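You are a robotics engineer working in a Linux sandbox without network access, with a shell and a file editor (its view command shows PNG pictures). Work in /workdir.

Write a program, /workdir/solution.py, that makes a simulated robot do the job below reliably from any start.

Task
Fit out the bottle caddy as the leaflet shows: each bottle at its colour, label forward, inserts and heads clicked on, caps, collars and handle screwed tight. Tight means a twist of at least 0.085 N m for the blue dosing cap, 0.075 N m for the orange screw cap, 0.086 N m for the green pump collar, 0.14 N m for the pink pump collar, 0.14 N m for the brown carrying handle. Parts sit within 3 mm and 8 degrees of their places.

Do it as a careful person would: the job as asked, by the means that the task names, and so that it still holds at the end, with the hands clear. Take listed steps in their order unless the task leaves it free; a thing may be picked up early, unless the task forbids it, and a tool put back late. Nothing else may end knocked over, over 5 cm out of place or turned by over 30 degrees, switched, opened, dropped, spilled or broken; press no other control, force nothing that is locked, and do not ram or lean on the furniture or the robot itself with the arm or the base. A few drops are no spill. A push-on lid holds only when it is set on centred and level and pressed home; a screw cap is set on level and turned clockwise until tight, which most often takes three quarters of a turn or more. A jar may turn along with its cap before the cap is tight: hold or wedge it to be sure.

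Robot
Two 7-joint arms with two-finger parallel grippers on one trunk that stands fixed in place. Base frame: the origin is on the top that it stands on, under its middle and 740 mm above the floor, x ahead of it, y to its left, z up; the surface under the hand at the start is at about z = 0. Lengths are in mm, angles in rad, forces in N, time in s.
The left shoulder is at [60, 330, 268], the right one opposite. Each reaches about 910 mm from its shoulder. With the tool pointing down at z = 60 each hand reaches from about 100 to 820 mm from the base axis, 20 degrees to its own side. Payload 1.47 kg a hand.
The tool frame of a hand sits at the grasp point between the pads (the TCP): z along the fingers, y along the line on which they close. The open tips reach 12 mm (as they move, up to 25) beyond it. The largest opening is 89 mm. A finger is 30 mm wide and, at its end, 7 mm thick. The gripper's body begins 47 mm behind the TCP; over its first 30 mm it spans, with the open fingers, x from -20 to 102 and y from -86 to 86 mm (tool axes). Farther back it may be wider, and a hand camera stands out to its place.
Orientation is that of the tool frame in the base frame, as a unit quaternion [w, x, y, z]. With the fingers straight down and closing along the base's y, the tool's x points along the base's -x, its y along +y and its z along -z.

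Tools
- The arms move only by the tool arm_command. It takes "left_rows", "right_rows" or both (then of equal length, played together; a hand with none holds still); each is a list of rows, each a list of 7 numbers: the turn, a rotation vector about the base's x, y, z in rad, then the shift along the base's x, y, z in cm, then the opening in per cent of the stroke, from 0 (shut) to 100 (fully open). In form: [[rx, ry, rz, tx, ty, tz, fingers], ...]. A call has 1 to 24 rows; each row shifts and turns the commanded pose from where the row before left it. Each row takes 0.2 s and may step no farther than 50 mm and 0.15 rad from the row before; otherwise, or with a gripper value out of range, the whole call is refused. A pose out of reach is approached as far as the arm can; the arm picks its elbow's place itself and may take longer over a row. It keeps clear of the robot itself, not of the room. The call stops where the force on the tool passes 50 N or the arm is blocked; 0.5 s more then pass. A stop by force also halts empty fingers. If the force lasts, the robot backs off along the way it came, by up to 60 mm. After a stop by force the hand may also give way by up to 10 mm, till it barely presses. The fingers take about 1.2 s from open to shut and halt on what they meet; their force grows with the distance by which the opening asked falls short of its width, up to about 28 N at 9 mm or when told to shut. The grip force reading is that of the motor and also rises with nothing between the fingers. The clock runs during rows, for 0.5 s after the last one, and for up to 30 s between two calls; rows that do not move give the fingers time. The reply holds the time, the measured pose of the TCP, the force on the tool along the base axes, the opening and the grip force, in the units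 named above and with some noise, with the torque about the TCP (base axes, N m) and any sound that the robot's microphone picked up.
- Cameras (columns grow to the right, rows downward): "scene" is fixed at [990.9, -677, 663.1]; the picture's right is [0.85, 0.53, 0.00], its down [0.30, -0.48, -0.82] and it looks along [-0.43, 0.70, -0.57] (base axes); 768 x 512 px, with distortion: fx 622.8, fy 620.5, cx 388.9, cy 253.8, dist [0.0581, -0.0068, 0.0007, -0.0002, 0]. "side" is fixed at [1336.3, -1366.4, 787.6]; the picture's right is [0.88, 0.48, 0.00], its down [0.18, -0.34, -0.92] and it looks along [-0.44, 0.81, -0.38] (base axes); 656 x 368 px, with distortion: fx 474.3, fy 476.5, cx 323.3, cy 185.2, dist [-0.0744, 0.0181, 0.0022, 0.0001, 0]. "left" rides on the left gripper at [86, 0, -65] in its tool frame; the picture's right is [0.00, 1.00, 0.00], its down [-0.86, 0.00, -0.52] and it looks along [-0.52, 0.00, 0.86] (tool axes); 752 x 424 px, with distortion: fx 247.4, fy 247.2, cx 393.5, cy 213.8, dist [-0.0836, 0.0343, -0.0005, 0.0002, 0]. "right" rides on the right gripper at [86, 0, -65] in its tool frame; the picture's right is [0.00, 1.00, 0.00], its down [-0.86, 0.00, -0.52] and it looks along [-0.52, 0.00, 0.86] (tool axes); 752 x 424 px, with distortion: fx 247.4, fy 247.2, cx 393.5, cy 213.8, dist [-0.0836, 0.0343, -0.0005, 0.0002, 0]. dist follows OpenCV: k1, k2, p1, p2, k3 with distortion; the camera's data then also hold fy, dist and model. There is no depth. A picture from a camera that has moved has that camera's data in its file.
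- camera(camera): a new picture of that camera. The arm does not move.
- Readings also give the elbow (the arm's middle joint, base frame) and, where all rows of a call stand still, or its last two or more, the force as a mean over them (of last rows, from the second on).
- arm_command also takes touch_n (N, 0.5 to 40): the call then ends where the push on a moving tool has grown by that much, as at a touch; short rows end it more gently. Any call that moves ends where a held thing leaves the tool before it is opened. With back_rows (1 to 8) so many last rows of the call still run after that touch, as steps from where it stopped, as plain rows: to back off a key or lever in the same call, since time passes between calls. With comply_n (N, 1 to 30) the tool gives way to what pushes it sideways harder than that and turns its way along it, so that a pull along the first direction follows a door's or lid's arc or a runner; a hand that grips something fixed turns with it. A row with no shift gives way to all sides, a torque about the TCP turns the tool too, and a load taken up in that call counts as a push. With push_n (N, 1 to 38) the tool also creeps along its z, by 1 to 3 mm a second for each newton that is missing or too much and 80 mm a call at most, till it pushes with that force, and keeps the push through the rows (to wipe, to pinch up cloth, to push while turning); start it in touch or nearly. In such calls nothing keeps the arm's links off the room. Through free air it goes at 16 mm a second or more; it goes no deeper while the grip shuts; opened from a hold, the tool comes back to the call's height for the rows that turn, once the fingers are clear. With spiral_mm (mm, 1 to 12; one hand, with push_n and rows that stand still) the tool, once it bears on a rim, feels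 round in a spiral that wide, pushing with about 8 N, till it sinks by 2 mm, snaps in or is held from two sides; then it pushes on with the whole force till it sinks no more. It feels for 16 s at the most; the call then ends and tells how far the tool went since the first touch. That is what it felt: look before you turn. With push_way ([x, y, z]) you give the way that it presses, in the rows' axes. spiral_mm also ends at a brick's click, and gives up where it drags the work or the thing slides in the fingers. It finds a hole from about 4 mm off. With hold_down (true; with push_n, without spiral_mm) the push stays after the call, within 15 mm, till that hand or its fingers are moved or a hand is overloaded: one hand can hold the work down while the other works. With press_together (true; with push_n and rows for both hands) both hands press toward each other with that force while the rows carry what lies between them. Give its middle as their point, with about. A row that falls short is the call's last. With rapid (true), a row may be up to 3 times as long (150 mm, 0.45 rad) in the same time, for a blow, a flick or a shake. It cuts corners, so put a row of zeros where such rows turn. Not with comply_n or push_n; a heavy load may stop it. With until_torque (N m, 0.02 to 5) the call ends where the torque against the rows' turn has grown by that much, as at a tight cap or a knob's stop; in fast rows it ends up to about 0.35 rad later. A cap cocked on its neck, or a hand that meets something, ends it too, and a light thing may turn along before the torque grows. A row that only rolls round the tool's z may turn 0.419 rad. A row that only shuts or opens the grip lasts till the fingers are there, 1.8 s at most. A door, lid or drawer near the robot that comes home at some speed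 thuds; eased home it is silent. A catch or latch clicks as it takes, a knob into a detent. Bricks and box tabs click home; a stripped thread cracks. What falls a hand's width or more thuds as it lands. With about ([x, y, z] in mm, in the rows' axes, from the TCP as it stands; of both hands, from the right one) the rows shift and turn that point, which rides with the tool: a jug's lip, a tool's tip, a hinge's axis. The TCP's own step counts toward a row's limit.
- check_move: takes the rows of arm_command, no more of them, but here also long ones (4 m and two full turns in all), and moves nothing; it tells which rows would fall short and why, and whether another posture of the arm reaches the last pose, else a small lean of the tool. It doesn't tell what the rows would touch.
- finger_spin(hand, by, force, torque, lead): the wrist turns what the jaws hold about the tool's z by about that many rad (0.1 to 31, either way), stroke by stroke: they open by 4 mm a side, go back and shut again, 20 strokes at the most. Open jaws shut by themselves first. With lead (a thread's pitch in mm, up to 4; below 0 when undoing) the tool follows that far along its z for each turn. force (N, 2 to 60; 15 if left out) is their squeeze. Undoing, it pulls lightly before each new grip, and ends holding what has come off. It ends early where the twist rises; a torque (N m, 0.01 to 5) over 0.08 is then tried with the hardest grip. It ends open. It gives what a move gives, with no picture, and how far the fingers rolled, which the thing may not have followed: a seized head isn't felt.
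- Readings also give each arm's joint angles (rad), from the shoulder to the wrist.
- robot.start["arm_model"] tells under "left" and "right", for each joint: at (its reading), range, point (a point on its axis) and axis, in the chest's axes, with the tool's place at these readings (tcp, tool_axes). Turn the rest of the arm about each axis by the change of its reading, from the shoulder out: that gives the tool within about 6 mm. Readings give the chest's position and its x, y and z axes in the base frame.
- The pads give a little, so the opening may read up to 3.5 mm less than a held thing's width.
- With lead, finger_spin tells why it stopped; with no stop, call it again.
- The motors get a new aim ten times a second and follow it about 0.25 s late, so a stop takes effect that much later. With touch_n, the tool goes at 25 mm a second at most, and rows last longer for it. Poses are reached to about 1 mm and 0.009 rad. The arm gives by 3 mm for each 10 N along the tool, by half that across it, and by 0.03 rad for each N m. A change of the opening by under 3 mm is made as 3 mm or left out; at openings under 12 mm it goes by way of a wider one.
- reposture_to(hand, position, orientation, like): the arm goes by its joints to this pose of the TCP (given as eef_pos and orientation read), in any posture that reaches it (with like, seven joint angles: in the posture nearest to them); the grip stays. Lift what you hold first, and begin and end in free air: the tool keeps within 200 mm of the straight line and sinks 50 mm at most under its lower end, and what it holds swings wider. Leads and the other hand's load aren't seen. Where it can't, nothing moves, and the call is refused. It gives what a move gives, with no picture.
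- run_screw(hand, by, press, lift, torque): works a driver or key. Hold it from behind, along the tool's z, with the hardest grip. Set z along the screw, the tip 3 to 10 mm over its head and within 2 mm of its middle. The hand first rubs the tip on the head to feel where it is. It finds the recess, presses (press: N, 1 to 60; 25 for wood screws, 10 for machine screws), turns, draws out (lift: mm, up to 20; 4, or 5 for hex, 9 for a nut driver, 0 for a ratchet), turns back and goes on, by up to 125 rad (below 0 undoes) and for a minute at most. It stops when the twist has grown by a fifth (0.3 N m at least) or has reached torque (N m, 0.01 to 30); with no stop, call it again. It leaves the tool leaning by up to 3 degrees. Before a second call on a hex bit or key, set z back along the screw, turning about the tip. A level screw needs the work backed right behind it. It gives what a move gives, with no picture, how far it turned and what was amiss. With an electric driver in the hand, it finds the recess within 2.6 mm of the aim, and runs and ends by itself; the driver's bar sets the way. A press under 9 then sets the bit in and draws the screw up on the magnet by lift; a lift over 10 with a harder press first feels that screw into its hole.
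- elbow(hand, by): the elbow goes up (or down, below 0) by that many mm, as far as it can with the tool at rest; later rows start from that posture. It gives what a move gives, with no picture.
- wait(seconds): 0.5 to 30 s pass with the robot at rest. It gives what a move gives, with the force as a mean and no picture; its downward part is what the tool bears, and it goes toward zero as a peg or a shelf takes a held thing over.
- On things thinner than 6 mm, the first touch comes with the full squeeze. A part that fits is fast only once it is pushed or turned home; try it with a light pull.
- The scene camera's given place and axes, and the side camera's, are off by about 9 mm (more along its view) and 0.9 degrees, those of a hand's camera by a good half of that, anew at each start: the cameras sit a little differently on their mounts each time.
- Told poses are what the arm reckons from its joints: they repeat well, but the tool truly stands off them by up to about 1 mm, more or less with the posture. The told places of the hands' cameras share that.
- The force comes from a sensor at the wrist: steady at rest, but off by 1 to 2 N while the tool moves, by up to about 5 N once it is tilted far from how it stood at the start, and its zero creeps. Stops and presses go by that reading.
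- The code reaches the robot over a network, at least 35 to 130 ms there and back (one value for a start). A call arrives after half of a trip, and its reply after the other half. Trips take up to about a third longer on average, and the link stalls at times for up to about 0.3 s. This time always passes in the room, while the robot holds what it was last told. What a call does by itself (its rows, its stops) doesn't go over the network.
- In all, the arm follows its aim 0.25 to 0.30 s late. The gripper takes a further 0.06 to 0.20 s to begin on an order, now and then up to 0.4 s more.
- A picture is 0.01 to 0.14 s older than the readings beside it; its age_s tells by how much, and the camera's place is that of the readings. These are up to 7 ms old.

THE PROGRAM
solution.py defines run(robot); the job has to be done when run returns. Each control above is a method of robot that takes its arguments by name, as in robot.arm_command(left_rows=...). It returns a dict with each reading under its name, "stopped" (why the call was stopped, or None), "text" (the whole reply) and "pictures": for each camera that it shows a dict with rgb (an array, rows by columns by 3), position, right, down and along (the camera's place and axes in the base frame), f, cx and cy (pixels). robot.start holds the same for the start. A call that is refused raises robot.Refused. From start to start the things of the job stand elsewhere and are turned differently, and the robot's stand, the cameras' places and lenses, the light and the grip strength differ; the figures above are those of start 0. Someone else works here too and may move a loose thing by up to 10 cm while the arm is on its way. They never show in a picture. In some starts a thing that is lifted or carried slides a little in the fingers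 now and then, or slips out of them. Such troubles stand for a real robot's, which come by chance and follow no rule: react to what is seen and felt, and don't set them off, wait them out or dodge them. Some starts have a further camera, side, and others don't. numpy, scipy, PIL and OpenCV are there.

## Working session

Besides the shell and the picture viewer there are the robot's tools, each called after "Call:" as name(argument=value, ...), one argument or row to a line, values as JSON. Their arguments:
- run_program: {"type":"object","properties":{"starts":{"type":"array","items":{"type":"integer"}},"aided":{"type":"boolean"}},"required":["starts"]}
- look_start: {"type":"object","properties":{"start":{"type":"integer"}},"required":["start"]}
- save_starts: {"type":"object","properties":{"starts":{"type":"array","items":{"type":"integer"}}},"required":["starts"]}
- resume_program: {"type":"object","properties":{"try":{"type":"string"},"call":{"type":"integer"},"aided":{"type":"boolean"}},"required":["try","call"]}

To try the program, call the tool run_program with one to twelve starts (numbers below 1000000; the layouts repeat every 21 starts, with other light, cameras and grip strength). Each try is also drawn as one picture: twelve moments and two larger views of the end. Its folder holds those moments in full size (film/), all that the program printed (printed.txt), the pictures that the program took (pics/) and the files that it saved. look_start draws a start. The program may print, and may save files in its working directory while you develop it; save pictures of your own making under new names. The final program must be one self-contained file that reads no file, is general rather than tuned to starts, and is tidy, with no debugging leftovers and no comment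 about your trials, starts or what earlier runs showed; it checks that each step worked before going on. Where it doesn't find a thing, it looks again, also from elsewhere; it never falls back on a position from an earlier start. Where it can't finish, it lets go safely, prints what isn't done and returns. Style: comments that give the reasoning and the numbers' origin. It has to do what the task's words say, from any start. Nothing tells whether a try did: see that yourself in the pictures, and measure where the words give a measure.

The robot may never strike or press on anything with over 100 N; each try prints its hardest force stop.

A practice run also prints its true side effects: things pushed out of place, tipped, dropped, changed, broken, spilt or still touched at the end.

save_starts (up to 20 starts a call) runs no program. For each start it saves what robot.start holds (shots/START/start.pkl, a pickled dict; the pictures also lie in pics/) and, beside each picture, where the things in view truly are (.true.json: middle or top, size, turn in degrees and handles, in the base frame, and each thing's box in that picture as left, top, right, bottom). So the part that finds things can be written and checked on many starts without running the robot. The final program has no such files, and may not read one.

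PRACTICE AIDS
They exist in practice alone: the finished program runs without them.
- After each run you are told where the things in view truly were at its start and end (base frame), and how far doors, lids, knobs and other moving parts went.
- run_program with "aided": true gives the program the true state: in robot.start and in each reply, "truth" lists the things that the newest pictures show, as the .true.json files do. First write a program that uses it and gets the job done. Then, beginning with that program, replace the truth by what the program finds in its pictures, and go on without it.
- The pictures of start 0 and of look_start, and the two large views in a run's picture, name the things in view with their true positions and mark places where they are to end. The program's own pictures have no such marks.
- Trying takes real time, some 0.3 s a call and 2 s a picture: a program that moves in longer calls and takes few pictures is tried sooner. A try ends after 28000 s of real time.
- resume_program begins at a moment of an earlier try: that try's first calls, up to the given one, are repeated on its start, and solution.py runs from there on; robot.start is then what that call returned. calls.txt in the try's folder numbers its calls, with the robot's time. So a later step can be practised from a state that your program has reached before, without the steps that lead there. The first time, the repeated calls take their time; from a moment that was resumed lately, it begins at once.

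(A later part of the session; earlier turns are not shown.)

Call:
run_program(
  starts=[166,167,168,169,170,171,172,173,196,176],
)

```text
start 166: the program ran to its end; ended at 2012 s after 1317 calls; force stops 0; side effects: none; picture: runs/052_start166/film.png
truly, at the start (base frame, mm): wooden bottle caddy middle [425.0, -70.0, 33.0], turned 90.0 degrees; blue bottle middle [275.0, -433.0, 22.0], turned -92.0 degrees; green bottle middle [464.0, -286.0, 58.0], turned -167.0 degrees; orange bottle middle [506.0, -442.0, 58.0], turned -56.0 degrees; pink bottle middle [355.0, -273.0, 58.0], turned 78.0 degrees; thin spray pump middle [400.0, 145.0, 71.0], turned 90.0 degrees; thick foam pump middle [440.0, 304.0, 20.0], turned 71.0 degrees; pale blue pour spout middle [643.0, -128.0, 19.0], turned -138.0 degrees; blue dosing cap middle [538.0, -341.0, 24.0], turned -17.0 degrees; pale orange dropper plug middle [522.0, -198.0, 17.0], turned 16.0 degrees; orange screw cap middle [588.0, -198.0, 22.0], turned 33.0 degrees; green pump collar middle [572.0, 167.0, 17.0], turned -136.0 degrees; green spray head middle [579.0, 311.0, 17.0], turned 30.0 degrees; pink pump collar middle [481.0, 164.0, 17.0], turned -37.0 degrees; pink foam head middle [508.0, 248.0, 17.0], turned -68.0 degrees; brown carrying handle middle [608.0, 46.0, 18.0], turned 78.0 degrees
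truly, at the end (base frame, mm): wooden bottle caddy middle [425.0, -69.0, 33.0], turned 89.0 degrees; blue bottle middle [423.0, -189.0, 66.0], turned 91.0 degrees; green bottle middle [424.0, -119.0, 66.0], turned 90.0 degrees; orange bottle middle [425.0, -19.0, 66.0], turned 91.0 degrees; pink bottle middle [426.0, 51.0, 66.0], turned 90.0 degrees; thin spray pump middle [424.0, -119.0, 83.0], turned 65.0 degrees; thick foam pump middle [426.0, 52.0, 83.0], turned -26.0 degrees; pale blue pour spout middle [423.0, -189.0, 119.0], turned -139.0 degrees; blue dosing cap middle [423.0, -189.0, 119.0], turned 1.0 degrees; pale orange dropper plug middle [425.0, -19.0, 117.0], turned 49.0 degrees; orange screw cap middle [425.0, -19.0, 117.0], turned 90.0 degrees; green pump collar middle [424.0, -119.0, 112.0], turned -135.0 degrees; green spray head middle [425.0, -119.0, 139.0], turned 90.0 degrees; pink pump collar middle [426.0, 51.0, 112.0], turned -56.0 degrees; pink foam head middle [432.0, 52.0, 139.0], turned 90.0 degrees; brown carrying handle middle [425.0, -69.0, 122.0], turned -165.0 degrees
orange cap: the orange cap is not where it was
The caddy is fitted out.

start 167: the program ran to its end; ended at 1857 s after 1304 calls; force stops 0; side effects: none; picture: runs/052_start167/film.png
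truly, at the start (base frame, mm): wooden bottle caddy middle [425.0, 30.0, 33.0], turned 90.0 degrees; blue bottle middle [276.0, -315.0, 22.0], turned -43.0 degrees; green bottle middle [468.0, -162.0, 58.0], turned -177.0 degrees; orange bottle middle [448.0, -280.0, 58.0], turned 160.0 degrees; pink bottle middle [384.0, -173.0, 58.0], turned -67.0 degrees; thin spray pump middle [400.0, 245.0, 71.0], turned 90.0 degrees; thick foam pump middle [447.0, 277.0, 22.0], turned 146.0 degrees; pale blue pour spout middle [658.0, 33.0, 15.0], turned 80.0 degrees; blue dosing cap middle [590.0, -221.0, 24.0], turned 161.0 degrees; pale orange dropper plug middle [544.0, -54.0, 17.0], turned -10.0 degrees; orange screw cap middle [590.0, -112.0, 22.0], turned 90.0 degrees; green pump collar middle [603.0, 272.0, 17.0], turned 130.0 degrees; green spray head middle [610.0, 370.0, 17.0], turned -121.0 degrees; pink pump collar middle [532.0, 200.0, 17.0], turned -152.0 degrees; pink foam head middle [558.0, 368.0, 17.0], turned 89.0 degrees; brown carrying handle middle [605.0, 90.0, 18.0], turned 1.0 degrees
truly, at the end (base frame, mm): wooden bottle caddy middle [425.0, 30.0, 33.0], turned 90.0 degrees; blue bottle middle [425.0, -90.0, 66.0], turned 91.0 degrees; green bottle middle [426.0, -21.0, 66.0], turned 91.0 degrees; orange bottle middle [425.0, 80.0, 66.0], turned 90.0 degrees; pink bottle middle [426.0, 150.0, 66.0], turned 90.0 degrees; thin spray pump middle [425.0, -21.0, 83.0], turned 64.0 degrees; thick foam pump middle [425.0, 150.0, 83.0], turned 7.0 degrees; pale blue pour spout middle [425.0, -90.0, 119.0], turned 106.0 degrees; blue dosing cap middle [425.0, -90.0, 119.0], turned 179.0 degrees; pale orange dropper plug middle [425.0, 80.0, 117.0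], turned 5.0 degrees; orange screw cap middle [425.0, 80.0, 117.0], turned 108.0 degrees; green pump collar middle [426.0, -21.0, 112.0], turned 119.0 degrees; green spray head middle [427.0, -21.0, 140.0], turned 92.0 degrees; pink pump collar middle [426.0, 150.0, 112.0], turned -170.0 degrees; pink foam head middle [431.0, 150.0, 139.0], turned 90.0 degrees; brown carrying handle middle [425.0, 30.0, 122.0], turned 94.0 degrees
The caddy is fitted out.

start 168: the program ran to its end; ended at 1958 s after 1383 calls; force stops 0; side effects: none; picture: runs/052_start168/film.png
truly, at the start (base frame, mm): wooden bottle caddy middle [394.0, 64.0, 33.0], turned -107.0 degrees; blue bottle middle [405.0, -387.0, 22.0], turned -154.0 degrees; green bottle middle [501.0, -172.0, 58.0], turned -108.0 degrees; orange bottle middle [432.0, -241.0, 58.0], turned -4.0 degrees; pink bottle middle [364.0, -144.0, 58.0], turned -5.0 degrees; thin spray pump middle [399.0, 274.0, 71.0], turned 90.0 degrees; thick foam pump middle [558.0, 369.0, 20.0], turned 0.0 degrees; pale blue pour spout middle [657.0, -285.0, 15.0], turned 119.0 degrees; blue dosing cap middle [562.0, -275.0, 24.0], turned 7.0 degrees; pale orange dropper plug middle [529.0, 18.0, 17.0], turned -119.0 degrees; orange screw cap middle [538.0, -69.0, 22.0], turned -130.0 degrees; green pump collar middle [611.0, 193.0, 17.0], turned 92.0 degrees; green spray head middle [634.0, 336.0, 17.0], turned -105.0 degrees; pink pump collar middle [504.0, 273.0, 17.0], turned 90.0 degrees; pink foam head middle [476.0, 373.0, 17.0], turned -59.0 degrees; brown carrying handle middle [643.0, 102.0, 17.0], turned 53.0 degrees
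truly, at the end (base frame, mm): wooden bottle caddy middle [394.0, 63.0, 33.0], turned -106.0 degrees; blue bottle middle [427.0, 179.0, 66.0], turned -105.0 degrees; green bottle middle [408.0, 111.0, 66.0], turned -102.0 degrees; orange bottle middle [380.0, 15.0, 66.0], turned -105.0 degrees; pink bottle middle [360.0, -52.0, 66.0], turned -106.0 degrees; thin spray pump middle [408.0, 111.0, 84.0], turned 66.0 degrees; thick foam pump middle [361.0, -52.0, 83.0], turned 124.0 degrees; pale blue pour spout middle [427.0, 179.0, 119.0], turned -114.0 degrees; blue dosing cap middle [427.0, 179.0, 119.0], turned 58.0 degrees; pale orange dropper plug middle [380.0, 15.0, 117.0], turned -126.0 degrees; orange screw cap middle [380.0, 15.0, 117.0], turned -116.0 degrees; green pump collar middle [408.0, 111.0, 112.0], turned 136.0 degrees; green spray head middle [407.0, 111.0, 139.0], turned -103.0 degrees; pink pump collar middle [360.0, -52.0, 112.0], turned 47.0 degrees; pink foam head middle [355.0, -50.0, 139.0], turned -106.0 degrees; brown carrying handle middle [394.0, 63.0, 122.0], turned -149.0 degrees
pink bottle: the pink bottle has slipped
green head: the green head is not home
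The caddy is fitted out.

start 169: the program ran to its end; ended at 1901 s after 1251 calls; force stops 0; side effects: none; picture: runs/052_start169/film.png
truly, at the start (base frame, mm): wooden bottle caddy middle [373.0, -74.0, 33.0], turned 97.0 degrees; blue bottle middle [321.0, -370.0, 58.0], turned 113.0 degrees; green bottle middle [486.0, -283.0, 58.0], turned 90.0 degrees; orange bottle middle [409.0, -451.0, 58.0], turned 112.0 degrees; pink bottle middle [386.0, -283.0, 58.0], turned 90.0 degrees; thin spray pump middle [385.0, 147.0, 71.0], turned 90.0 degrees; thick foam pump middle [504.0, 276.0, 21.0], turned -115.0 degrees; pale blue pour spout middle [613.0, -440.0, 19.0], turned -136.0 degrees; blue dosing cap middle [576.0, -355.0, 24.0], turned 90.0 degrees; pale orange dropper plug middle [481.0, -166.0, 17.0], turned 155.0 degrees; orange screw cap middle [576.0, -210.0, 22.0], turned 90.0 degrees; green pump collar middle [634.0, 67.0, 17.0], turned 77.0 degrees; green spray head middle [578.0, 186.0, 17.0], turned -148.0 degrees; pink pump collar middle [481.0, 94.0, 17.0], turned 101.0 degrees; pink foam head middle [524.0, 200.0, 17.0], turned 113.0 degrees; brown carrying handle middle [593.0, 8.0, 18.0], turned 78.0 degrees
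truly, at the end (base frame, mm): wooden bottle caddy middle [373.0, -73.0, 33.0], turned 96.0 degrees; blue bottle middle [386.0, -193.0, 66.0], turned 98.0 degrees; green bottle middle [379.0, -123.0, 66.0], turned 97.0 degrees; orange bottle middle [368.0, -23.0, 66.0], turned 98.0 degrees; pink bottle middle [360.0, 46.0, 66.0], turned 97.0 degrees; thin spray pump middle [378.0, -123.0, 83.0], turned 53.0 degrees; thick foam pump middle [360.0, 46.0, 83.0], turned -17.0 degrees; pale blue pour spout middle [386.0, -193.0, 119.0], turned -100.0 degrees; blue dosing cap middle [386.0, -193.0, 119.0], turned 124.0 degrees; pale orange dropper plug middle [368.0, -23.0, 117.0], turned -167.0 degrees; orange screw cap middle [368.0, -23.0, 117.0], turned 136.0 degrees; green pump collar middle [379.0, -123.0, 112.0], turned 80.0 degrees; green spray head middle [380.0, -123.0, 139.0], turned 98.0 degrees; pink pump collar middle [360.0, 46.0, 112.0], turned 85.0 degrees; pink foam head middle [366.0, 47.0, 139.0], turned 96.0 degrees; brown carrying handle middle [373.0, -73.0, 122.0], turned 63.0 degrees
The caddy is fitted out.

start 170: the program ran to its end; ended at 1810 s after 1208 calls; force stops 0; side effects: none; picture: runs/052_start170/film.png
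truly, at the start (base frame, mm): wooden bottle caddy middle [402.0, -83.0, 33.0], turned -100.0 degrees; blue bottle middle [402.0, -378.0, 58.0], turned 90.0 degrees; green bottle middle [526.0, -257.0, 58.0], turned 9.0 degrees; orange bottle middle [503.0, -417.0, 58.0], turned -73.0 degrees; pink bottle middle [388.0, -305.0, 58.0], turned 123.0 degrees; thin spray pump middle [405.0, 137.0, 71.0], turned 90.0 degrees; thick foam pump middle [482.0, 192.0, 20.0], turned -11.0 degrees; pale blue pour spout middle [647.0, -266.0, 19.0], turned -69.0 degrees; blue dosing cap middle [572.0, -388.0, 24.0], turned -50.0 degrees; pale orange dropper plug middle [583.0, -35.0, 17.0], turned -139.0 degrees; orange screw cap middle [550.0, -159.0, 22.0], turned -172.0 degrees; green pump collar middle [562.0, 171.0, 17.0], turned -5.0 degrees; green spray head middle [573.0, 289.0, 17.0], turned 121.0 degrees; pink pump collar middle [513.0, 78.0, 17.0], turned 160.0 degrees; pink foam head middle [517.0, 216.0, 17.0], turned 90.0 degrees; brown carrying handle middle [629.0, 14.0, 19.0], turned -82.0 degrees
truly, at the end (base frame, mm): wooden bottle caddy middle [400.0, -82.0, 33.0], turned -101.0 degrees; blue bottle middle [422.0, 35.0, 66.0], turned -100.0 degrees; green bottle middle [409.0, -33.0, 66.0], turned -100.0 degrees; orange bottle middle [390.0, -131.0, 66.0], turned -100.0 degrees; pink bottle middle [377.0, -200.0, 66.0], turned -99.0 degrees; thin spray pump middle [409.0, -33.0, 84.0], turned 71.0 degrees; thick foam pump middle [377.0, -200.0, 83.0], turned -110.0 degrees; pale blue pour spout middle [422.0, 35.0, 119.0], turned -20.0 degrees; blue dosing cap middle [422.0, 35.0, 119.0], turned 8.0 degrees; pale orange dropper plug middle [390.0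, -131.0, 117.0], turned -134.0 degrees; orange screw cap middle [390.0, -131.0, 117.0], turned -149.0 degrees; green pump collar middle [409.0, -33.0, 112.0], turned 18.0 degrees; green spray head middle [408.0, -33.0, 139.0], turned -100.0 degrees; pink pump collar middle [377.0, -200.0, 112.0], turned 107.0 degrees; pink foam head middle [371.0, -198.0, 139.0], turned -101.0 degrees; brown carrying handle middle [400.0, -82.0, 122.0], turned 123.0 degrees
The caddy is fitted out.

start 171: the program ran to its end; ended at 1954 s after 1377 calls; force stops 0; side effects: none; picture: runs/052_start171/film.png
truly, at the start (base frame, mm): wooden bottle caddy middle [420.0, 21.0, 33.0], turned 90.0 degrees; blue bottle middle [268.0, -289.0, 22.0], turned -39.0 degrees; green bottle middle [526.0, -209.0, 58.0], turned 26.0 degrees; orange bottle middle [521.0, -303.0, 58.0], turned -95.0 degrees; pink bottle middle [400.0, -210.0, 58.0], turned 135.0 degrees; thin spray pump middle [396.0, 236.0, 71.0], turned 90.0 degrees; thick foam pump middle [392.0, 360.0, 21.0], turned 92.0 degrees; pale blue pour spout middle [651.0, -346.0, 15.0], turned 124.0 degrees; blue dosing cap middle [596.0, -227.0, 24.0], turned -5.0 degrees; pale orange dropper plug middle [529.0, -20.0, 17.0], turned -65.0 degrees; orange screw cap middle [584.0, -122.0, 22.0], turned 90.0 degrees; green pump collar middle [619.0, 230.0, 17.0], turned 127.0 degrees; green spray head middle [554.0, 303.0, 17.0], turned -99.0 degrees; pink pump collar middle [525.0, 229.0, 17.0], turned -59.0 degrees; pink foam head middle [532.0, 377.0, 17.0], turned -88.0 degrees; brown carrying handle middle [606.0, 75.0, 18.0], turned -119.0 degrees
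truly, at the end (base frame, mm): wooden bottle caddy middle [420.0, 22.0, 33.0], turned 89.0 degrees; blue bottle middle [417.0, -98.0, 66.0], turned 90.0 degrees; green bottle middle [418.0, -28.0, 66.0], turned 90.0 degrees; orange bottle middle [421.0, 72.0, 66.0], turned 90.0 degrees; pink bottle middle [422.0, 142.0, 66.0], turned 89.0 degrees; thin spray pump middle [418.0, -28.0, 83.0], turned 28.0 degrees; thick foam pump middle [422.0, 142.0, 83.0], turned -91.0 degrees; pale blue pour spout middle [417.0, -98.0, 119.0], turned -139.0 degrees; blue dosing cap middle [417.0, -98.0, 119.0], turned 18.0 degrees; orange screw cap middle [421.0, 72.0, 117.0], turned 112.0 degrees; green pump collar middle [418.0, -28.0, 112.0], turned 121.0 degrees; green spray head middle [419.0, -28.0, 139.0], turned 89.0 degrees; pink pump collar middle [422.0, 142.0, 112.0], turned -84.0 degrees; pink foam head middle [428.0, 142.0, 139.0], turned 89.0 degrees; brown carrying handle middle [420.0, 22.0, 122.0], turned -145.0 degrees; teal t-shirt middle [289.0, -543.0, 32.0], its own corners (two of the hem, then the upper outer ends) [[285.0, -464.0, 1.0], [293.0, -536.0, 1.0], [191.0, -592.0, 1.0], [366.0, -488.0, 1.0]], the middle of its top edge [266.0, -627.0, 5.0], 20% lying open
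green pump: the pink pump is not where it was
The caddy is fitted out.

start 172: the program ran to its end; ended at 1704 s after 1193 calls; force stops 0; side effects: none; picture: runs/052_start172/film.png
truly, at the start (base frame, mm): wooden bottle caddy middle [394.0, 45.0, 33.0], turned 73.0 degrees; blue bottle middle [417.0, -419.0, 22.0], turned -163.0 degrees; green bottle middle [526.0, -182.0, 58.0], turned 16.0 degrees; orange bottle middle [465.0, -282.0, 58.0], turned -177.0 degrees; pink bottle middle [365.0, -184.0, 58.0], turned 170.0 degrees; thin spray pump middle [400.0, 245.0, 71.0], turned 90.0 degrees; thick foam pump middle [606.0, 401.0, 21.0], turned 2.0 degrees; pale blue pour spout middle [644.0, 65.0, 19.0], turned 138.0 degrees; blue dosing cap middle [596.0, -341.0, 24.0], turned 33.0 degrees; pale orange dropper plug middle [555.0, 77.0, 17.0], turned 37.0 degrees; orange screw cap middle [590.0, -112.0, 22.0], turned 90.0 degrees; green pump collar middle [577.0, 207.0, 17.0], turned -33.0 degrees; green spray head middle [553.0, 345.0, 17.0], turned 91.0 degrees; pink pump collar middle [513.0, 236.0, 17.0], turned 114.0 degrees; pink foam head middle [480.0, 303.0, 17.0], turned 42.0 degrees; brown carrying handle middle [575.0, 125.0, 84.0], turned 90.0 degrees
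truly, at the end (base frame, mm): wooden bottle caddy middle [394.0, 45.0, 33.0], turned 73.0 degrees; blue bottle middle [358.0, -69.0, 66.0], turned 74.0 degrees; green bottle middle [379.0, -3.0, 66.0], turned 73.0 degrees; orange bottle middle [409.0, 93.0, 66.0], turned 74.0 degrees; pink bottle middle [430.0, 160.0, 66.0], turned 73.0 degrees; thin spray pump middle [378.0, -3.0, 83.0], turned 48.0 degrees; thick foam pump middle [430.0, 160.0, 83.0], turned -20.0 degrees; pale blue pour spout middle [358.0, -69.0, 119.0], turned 119.0 degrees; blue dosing cap middle [358.0, -69.0, 119.0], turned 78.0 degrees; pale orange dropper plug middle [409.0, 93.0, 117.0], turned -134.0 degrees; orange screw cap middle [409.0, 93.0, 117.0], turned 124.0 degrees; green pump collar middle [379.0, -3.0, 112.0], turned 2.0 degrees; green spray head middle [380.0, -3.0, 139.0], turned 74.0 degrees; pink pump collar middle [430.0, 160.0, 112.0], turned 84.0 degrees; pink foam head middle [436.0, 158.0, 139.0], turned 73.0 degrees; brown carrying handle middle [394.0, 45.0, 122.0], turned 61.0 degrees
The caddy is fitted out.

start 173: the program ran to its end; ended at 1967 s after 1312 calls; force stops 0; side effects: none; picture: runs/052_start173/film.png
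truly, at the start (base frame, mm): wooden bottle caddy middle [425.0, -70.0, 33.0], turned 90.0 degrees; blue bottle middle [382.0, -395.0, 58.0], turned -59.0 degrees; green bottle middle [559.0, -273.0, 58.0], turned 6.0 degrees; orange bottle middle [484.0, -360.0, 58.0], turned 138.0 degrees; pink bottle middle [378.0, -304.0, 58.0], turned -148.0 degrees; thin spray pump middle [400.0, 145.0, 71.0], turned 90.0 degrees; thick foam pump middle [575.0, 312.0, 20.0], turned -26.0 degrees; pale blue pour spout middle [635.0, -314.0, 19.0], turned 113.0 degrees; blue dosing cap middle [578.0, -444.0, 24.0], turned -100.0 degrees; pale orange dropper plug middle [515.0, -169.0, 17.0], turned 129.0 degrees; orange screw cap middle [590.0, -212.0, 22.0], turned 90.0 degrees; green pump collar middle [657.0, 78.0, 15.0], turned 171.0 degrees; green spray head middle [612.0, 241.0, 17.0], turned -103.0 degrees; pink pump collar middle [512.0, 103.0, 17.0], turned -161.0 degrees; pink foam head middle [477.0, 215.0, 17.0], turned 105.0 degrees; brown carrying handle middle [612.0, 7.0, 22.0], turned -14.0 degrees
truly, at the end (base frame, mm): wooden bottle caddy middle [425.0, -70.0, 33.0], turned 89.0 degrees; blue bottle middle [424.0, -190.0, 66.0], turned 90.0 degrees; green bottle middle [425.0, -120.0, 66.0], turned 90.0 degrees; orange bottle middle [426.0, -20.0, 66.0], turned 91.0 degrees; pink bottle middle [426.0, 50.0, 66.0], turned 90.0 degrees; thin spray pump middle [424.0, -120.0, 84.0], turned 63.0 degrees; thick foam pump middle [427.0, 50.0, 83.0], turned -21.0 degrees; pale blue pour spout middle [424.0, -190.0, 119.0], turned 125.0 degrees; blue dosing cap middle [424.0, -190.0, 119.0], turned -64.0 degrees; pale orange dropper plug middle [426.0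, -20.0, 117.0], turned 156.0 degrees; orange screw cap middle [426.0, -20.0, 117.0], turned 132.0 degrees; green pump collar middle [425.0, -120.0, 112.0], turned -121.0 degrees; green spray head middle [425.0, -120.0, 139.0], turned 92.0 degrees; pink pump collar middle [426.0, 50.0, 112.0], turned 154.0 degrees; pink foam head middle [433.0, 50.0, 140.0], turned 88.0 degrees; brown carrying handle middle [425.0, -70.0, 122.0], turned -142.0 degrees
orange insert: the orange insert is not where it was
green head: the green head is not home
The caddy is fitted out.

start 196: the program ran to its end; ended at 1861 s after 1266 calls; force stops 0; side effects: none; picture: runs/052_start196/film.png
truly, at the start (base frame, mm): wooden bottle caddy middle [425.0, -70.0, 33.0], turned 90.0 degrees; blue bottle middle [363.0, -363.0, 58.0], turned -2.0 degrees; green bottle middle [500.0, -285.0, 58.0], turned 90.0 degrees; orange bottle middle [456.0, -435.0, 58.0], turned -62.0 degrees; pink bottle middle [410.0, -288.0, 58.0], turned -2.0 degrees; thin spray pump middle [400.0, 145.0, 71.0], turned 90.0 degrees; thick foam pump middle [617.0, 288.0, 21.0], turned -83.0 degrees; pale blue pour spout middle [661.0, -422.0, 14.0], turned 33.0 degrees; blue dosing cap middle [599.0, -386.0, 24.0], turned -75.0 degrees; pale orange dropper plug middle [493.0, -15.0, 17.0], turned 159.0 degrees; orange screw cap middle [539.0, -218.0, 22.0], turned -98.0 degrees; green pump collar middle [604.0, 104.0, 17.0], turned 99.0 degrees; green spray head middle [570.0, 347.0, 7.0], turned -96.0 degrees; pink pump collar middle [512.0, 104.0, 17.0], turned 54.0 degrees; pink foam head middle [527.0, 182.0, 17.0], turned 102.0 degrees; brown carrying handle middle [638.0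, 12.0, 19.0], turned 82.0 degrees
truly, at the end (base frame, mm): wooden bottle caddy middle [425.0, -69.0, 33.0], turned 90.0 degrees; blue bottle middle [424.0, -189.0, 66.0], turned 92.0 degrees; green bottle middle [425.0, -119.0, 66.0], turned 91.0 degrees; orange bottle middle [424.0, -19.0, 66.0], turned 91.0 degrees; pink bottle middle [424.0, 51.0, 66.0], turned 90.0 degrees; thin spray pump middle [424.0, -119.0, 83.0], turned 66.0 degrees; thick foam pump middle [425.0, 51.0, 83.0], turned -4.0 degrees; pale blue pour spout middle [424.0, -189.0, 119.0], turned -41.0 degrees; blue dosing cap middle [424.0, -189.0, 119.0], turned -45.0 degrees; pale orange dropper plug middle [424.0, -19.0, 117.0], turned 145.0 degrees; orange screw cap middle [424.0, -19.0, 117.0], turned -62.0 degrees; green pump collar middle [425.0, -119.0, 112.0], turned 106.0 degrees; green spray head middle [426.0, -119.0, 139.0], turned 90.0 degrees; pink pump collar middle [424.0, 51.0, 112.0], turned 26.0 degrees; pink foam head middle [431.0, 51.0, 139.0], turned 89.0 degrees; brown carrying handle middle [425.0, -69.0, 122.0], turned 138.0 degrees
The caddy is fitted out.

start 176: the program ran to its end; ended at 1867 s after 1309 calls; force stops 0; side effects: none; picture: runs/052_start176/film.png
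truly, at the start (base frame, mm): wooden bottle caddy middle [382.0, 44.0, 33.0], turned -98.0 degrees; blue bottle middle [332.0, -314.0, 58.0], turned 137.0 degrees; green bottle middle [523.0, -152.0, 58.0], turned -91.0 degrees; orange bottle middle [500.0, -221.0, 58.0], turned -156.0 degrees; pink bottle middle [377.0, -195.0, 58.0], turned 143.0 degrees; thin spray pump middle [400.0, 245.0, 71.0], turned 90.0 degrees; thick foam pump middle [621.0, 362.0, 20.0], turned -165.0 degrees; pale blue pour spout middle [622.0, -311.0, 19.0], turned 84.0 degrees; blue dosing cap middle [562.0, -355.0, 24.0], turned -43.0 degrees; pale orange dropper plug middle [498.0, -102.0, 17.0], turned 112.0 degrees; orange screw cap middle [590.0, -112.0, 22.0], turned 90.0 degrees; green pump collar middle [543.0, 168.0, 17.0], turned -142.0 degrees; green spray head middle [562.0, 319.0, 17.0], turned -179.0 degrees; pink pump collar middle [482.0, 247.0, 17.0], turned -151.0 degrees; pink foam head middle [463.0, 343.0, 17.0], turned -157.0 degrees; brown carrying handle middle [623.0, 88.0, 18.0], turned 103.0 degrees
truly, at the end (base frame, mm): wooden bottle caddy middle [382.0, 44.0, 33.0], turned -98.0 degrees; blue bottle middle [399.0, 163.0, 66.0], turned -98.0 degrees; green bottle middle [390.0, 93.0, 66.0], turned -97.0 degrees; orange bottle middle [376.0, -5.0, 66.0], turned -97.0 degrees; pink bottle middle [366.0, -74.0, 66.0], turned -97.0 degrees; thin spray pump middle [390.0, 93.0, 83.0], turned 22.0 degrees; thick foam pump middle [366.0, -74.0, 83.0], turned 152.0 degrees; pale blue pour spout middle [399.0, 163.0, 119.0], turned 134.0 degrees; blue dosing cap middle [399.0, 163.0, 119.0], turned 12.0 degrees; orange screw cap middle [376.0, -5.0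, 117.0], turned 132.0 degrees; green pump collar middle [390.0, 93.0, 112.0], turned -125.0 degrees; green spray head middle [389.0, 93.0, 139.0], turned -94.0 degrees; pink pump collar middle [366.0, -74.0, 112.0], turned 161.0 degrees; pink foam head middle [360.0, -73.0, 140.0], turned -99.0 degrees; brown carrying handle middle [382.0, 44.0, 122.0], turned -173.0 degrees; teal t-shirt middle [289.0, -543.0, 32.0], its own corners (two of the hem, then the upper outer ends) [[285.0, -464.0, 1.0], [293.0, -536.0, 1.0], [191.0, -592.0, 1.0], [366.0, -488.0, 1.0]], the middle of its top edge [266.0, -627.0, 5.0], 20% lying open
orange bottle: the orange bottle has slipped
The caddy is fitted out.
```

```bash
cd /workdir; ls runs/052_start171 runs/052_start171/film; head -5 runs/052_start171/calls.txt; grep -n -i "torque" runs/052_start171/calls.txt | head -40; cat runs/052_start171/printed.txt; cat dev/sheet.py; cat dev/plain.py
```

```text
runs/052_start171:
calls.txt
film
film.png
pics
printed.txt
solution.py

runs/052_start171/film:
00_0s.png
01_54s.png
02_124s.png
03_202s.png
04_320s.png
05_448s.png
06_681s.png
07_893s.png
08_1103s.png
09_1358s.png
10_1585s.png
11_1954s.png
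1 1.0 s arm_command
2 4.6 s reposture_to
3 5.5 s arm_command
4 6.3 s arm_command
5 6.4 s camera
green pump: the pink pump is not where it was
The caddy is fitted out.
"""contact sheet of a plain run's pictures between two robot times: sheet.py RUN t0 t1 [cols] [width] [x0 y0 x1 y1]"""
import sys, glob, json, cv2, numpy as np
run=glob.glob('/workdir/runs/'+sys.argv[1]+'*')[0]; t0,t1=map(float,sys.argv[2:4])
cols=int(sys.argv[4]) if len(sys.argv)>4 else 4; W=int(sys.argv[5]) if len(sys.argv)>5 else 376
crop=list(map(int,sys.argv[6:10]))
ims=[]
pics=iter(sorted((f for f in glob.glob(run+'/pics/*.png') if not f.split('/')[-1].startswith('000')),key=lambda f:int(f.split('/')[-1].split('_')[0])))
for l in open(run+'/calls.txt'):
    n,t,_,name=l.split()[:4]
    if name=='camera': f=next(pics,None)
    if name=='camera' and f and t0<=float(t)<=t1:
        im=cv2.imread(f); j=json.load(open(f[:-3]+'json'))
        if crop: im=im[crop[1]:crop[3],crop[0]:crop[2]]
        im=cv2.resize(im,(W,int(im.shape[0]*W/im.shape[1])),interpolation=cv2.INTER_AREA if W<im.shape[1] else cv2.INTER_CUBIC)
        p=j.get('position') or [0,0,0]
        cv2.putText(im,f"{n} {t}s {f.split('_')[-1][0]} {np.round(p).astype(int).tolist()}",(3,13),0,0.42,(0,255,255),1)
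        ims.append(im)
ims+= [ims[0]*0]*(-len(ims)%cols)
cv2.imwrite('/tmp/a.png',np.vstack([np.hstack(ims[i:i+cols]) for i in range(0,len(ims),cols)]))
print(len(ims))
"""replay of a plain run from its pictures"""
from off import *
import json
class Plain:
    def __init__(s,run):
        s.dir=glob.glob('/workdir/runs/'+run+'*')[0]; s.hands={n:FakeHand(n) for n in('left','right')}
        pics=iter(sorted((f for f in glob.glob(s.dir+'/pics/*.png') if not f.split('/')[-1].startswith('000')),key=lambda f:int(f.split('/')[-1].split('_')[0])))
        s.F={int(l.split()[0]):next(pics) for l in open(s.dir+'/calls.txt') if l.split()[3]=='camera'}; s.skip=2*('note_told_mount' in open(s.dir+'/solution.py').read())
    def view(s,n,opening=88.7):
        f=s.F[n]; h=s.hands[f[:-4].split('_')[-1]]; h.opening=opening
        p=json.load(open(f[:-3]+'json')); p['rgb']=np.ascontiguousarray(cv2.imread(f)[...,::-1])
        axes=np.column_stack([p['right'],p['down'],p['along']])
        v=View(p,h,Pose(turn(rotvec(axes)),p['position'])@NOMINAL_MOUNT.inverse()); v.n=n; return v
    def views(s,a,b,opening=88.7): return [s.view(n,opening) for n in s.F if a<=n<=b]
    def world(s):
        path='/workdir/dev/cache/plain_'+s.dir.split('/')[-1]+'.pkl'; w=World()
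        if not glob.glob(path):
            w.read_survey([s.view(n) for n in list(s.F)[s.skip:s.skip+16]]); save_world(path,w,s.hands)
        P,_,m=pickle.load(open(path,'rb'))
        for t in (w.board,w.caddy,w.stand,w.leaflet,*w.parts.values()): t.pose=P[t.name]
        for n,h in s.hands.items(): h.mount,h.balance=m[n]
        return w
def fit_up_to(w,kinds):
    for k in kinds:
        for p in w.parts.values():
            if p.kind==k: p.pose=w.seat(p); w.fitted.append(p)
def sheet(ims,cols=5,path='/tmp/a.png'):
    ims=list(ims); ims+=[ims[0]*0]*(-len(ims)%cols); cv2.imwrite(path,np.vstack([np.hstack(ims[i:i+cols]) for i in range(0,len(ims),cols)]))
```

View /workdir/runs/052_start171/film.png

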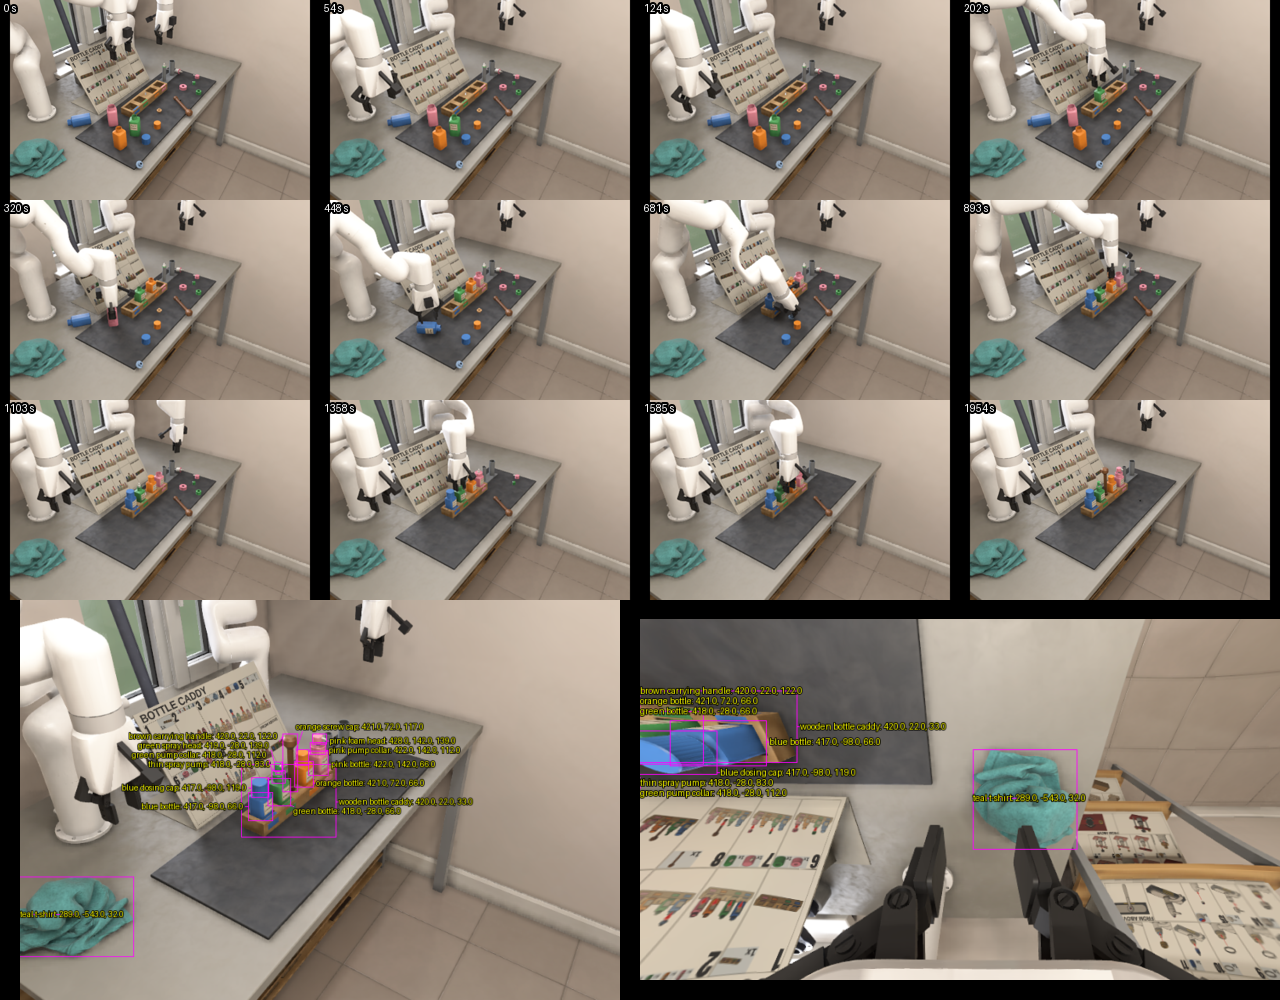

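View /workdir/runs/052_start176/film.png

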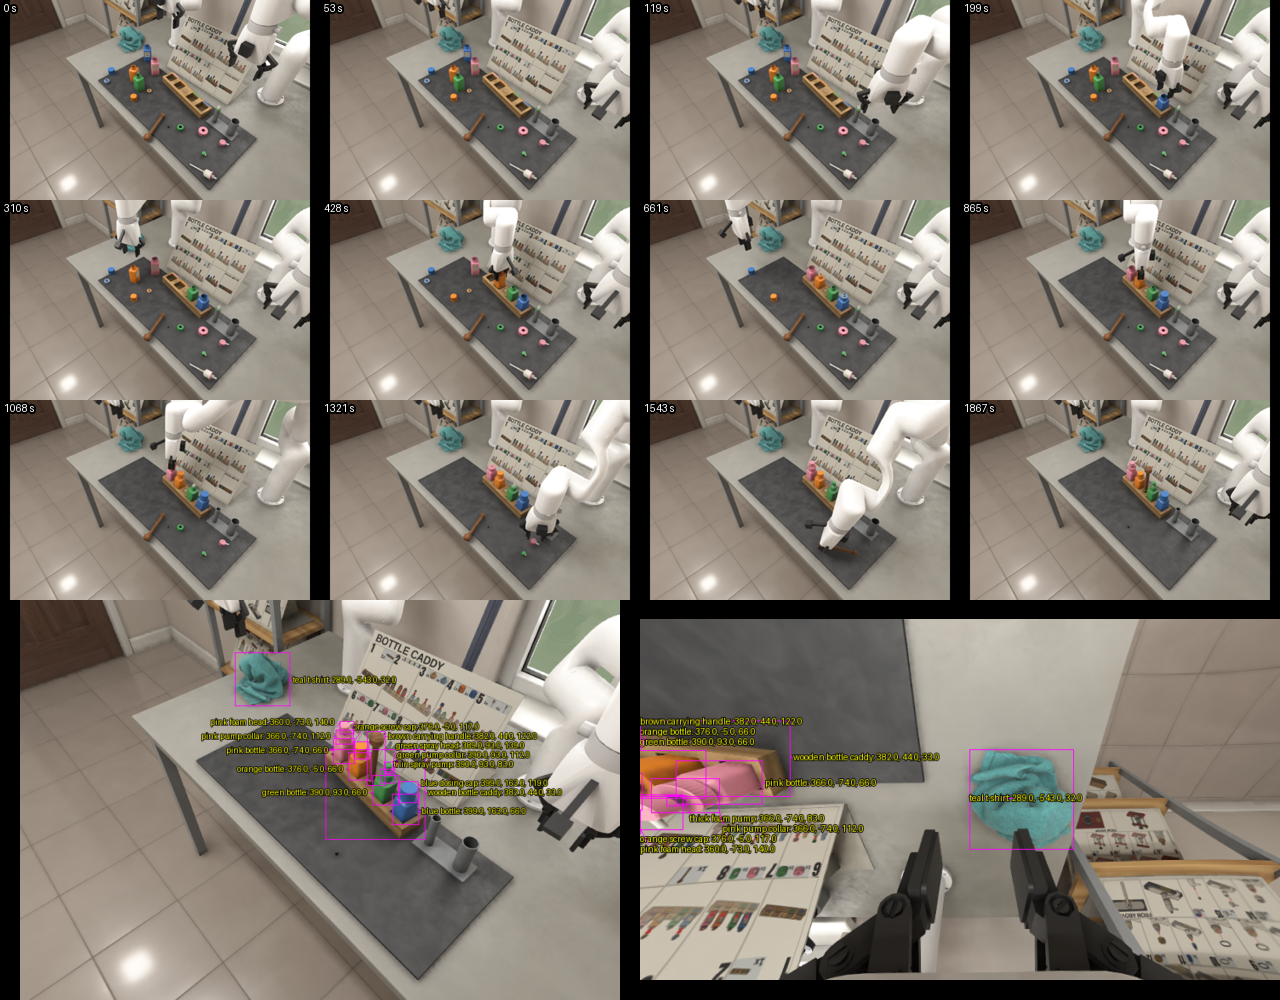

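```bash
cd /workdir; python dev/sheet.py 052_start171 640 900 6 300 200 60 600 380; cp /tmp/a.png /tmp/p171.png; python dev/sheet.py 052_start176 540 800 6 300 200 60 600 380; cp /tmp/a.png /tmp/p176.png
```

```text
48
42
```

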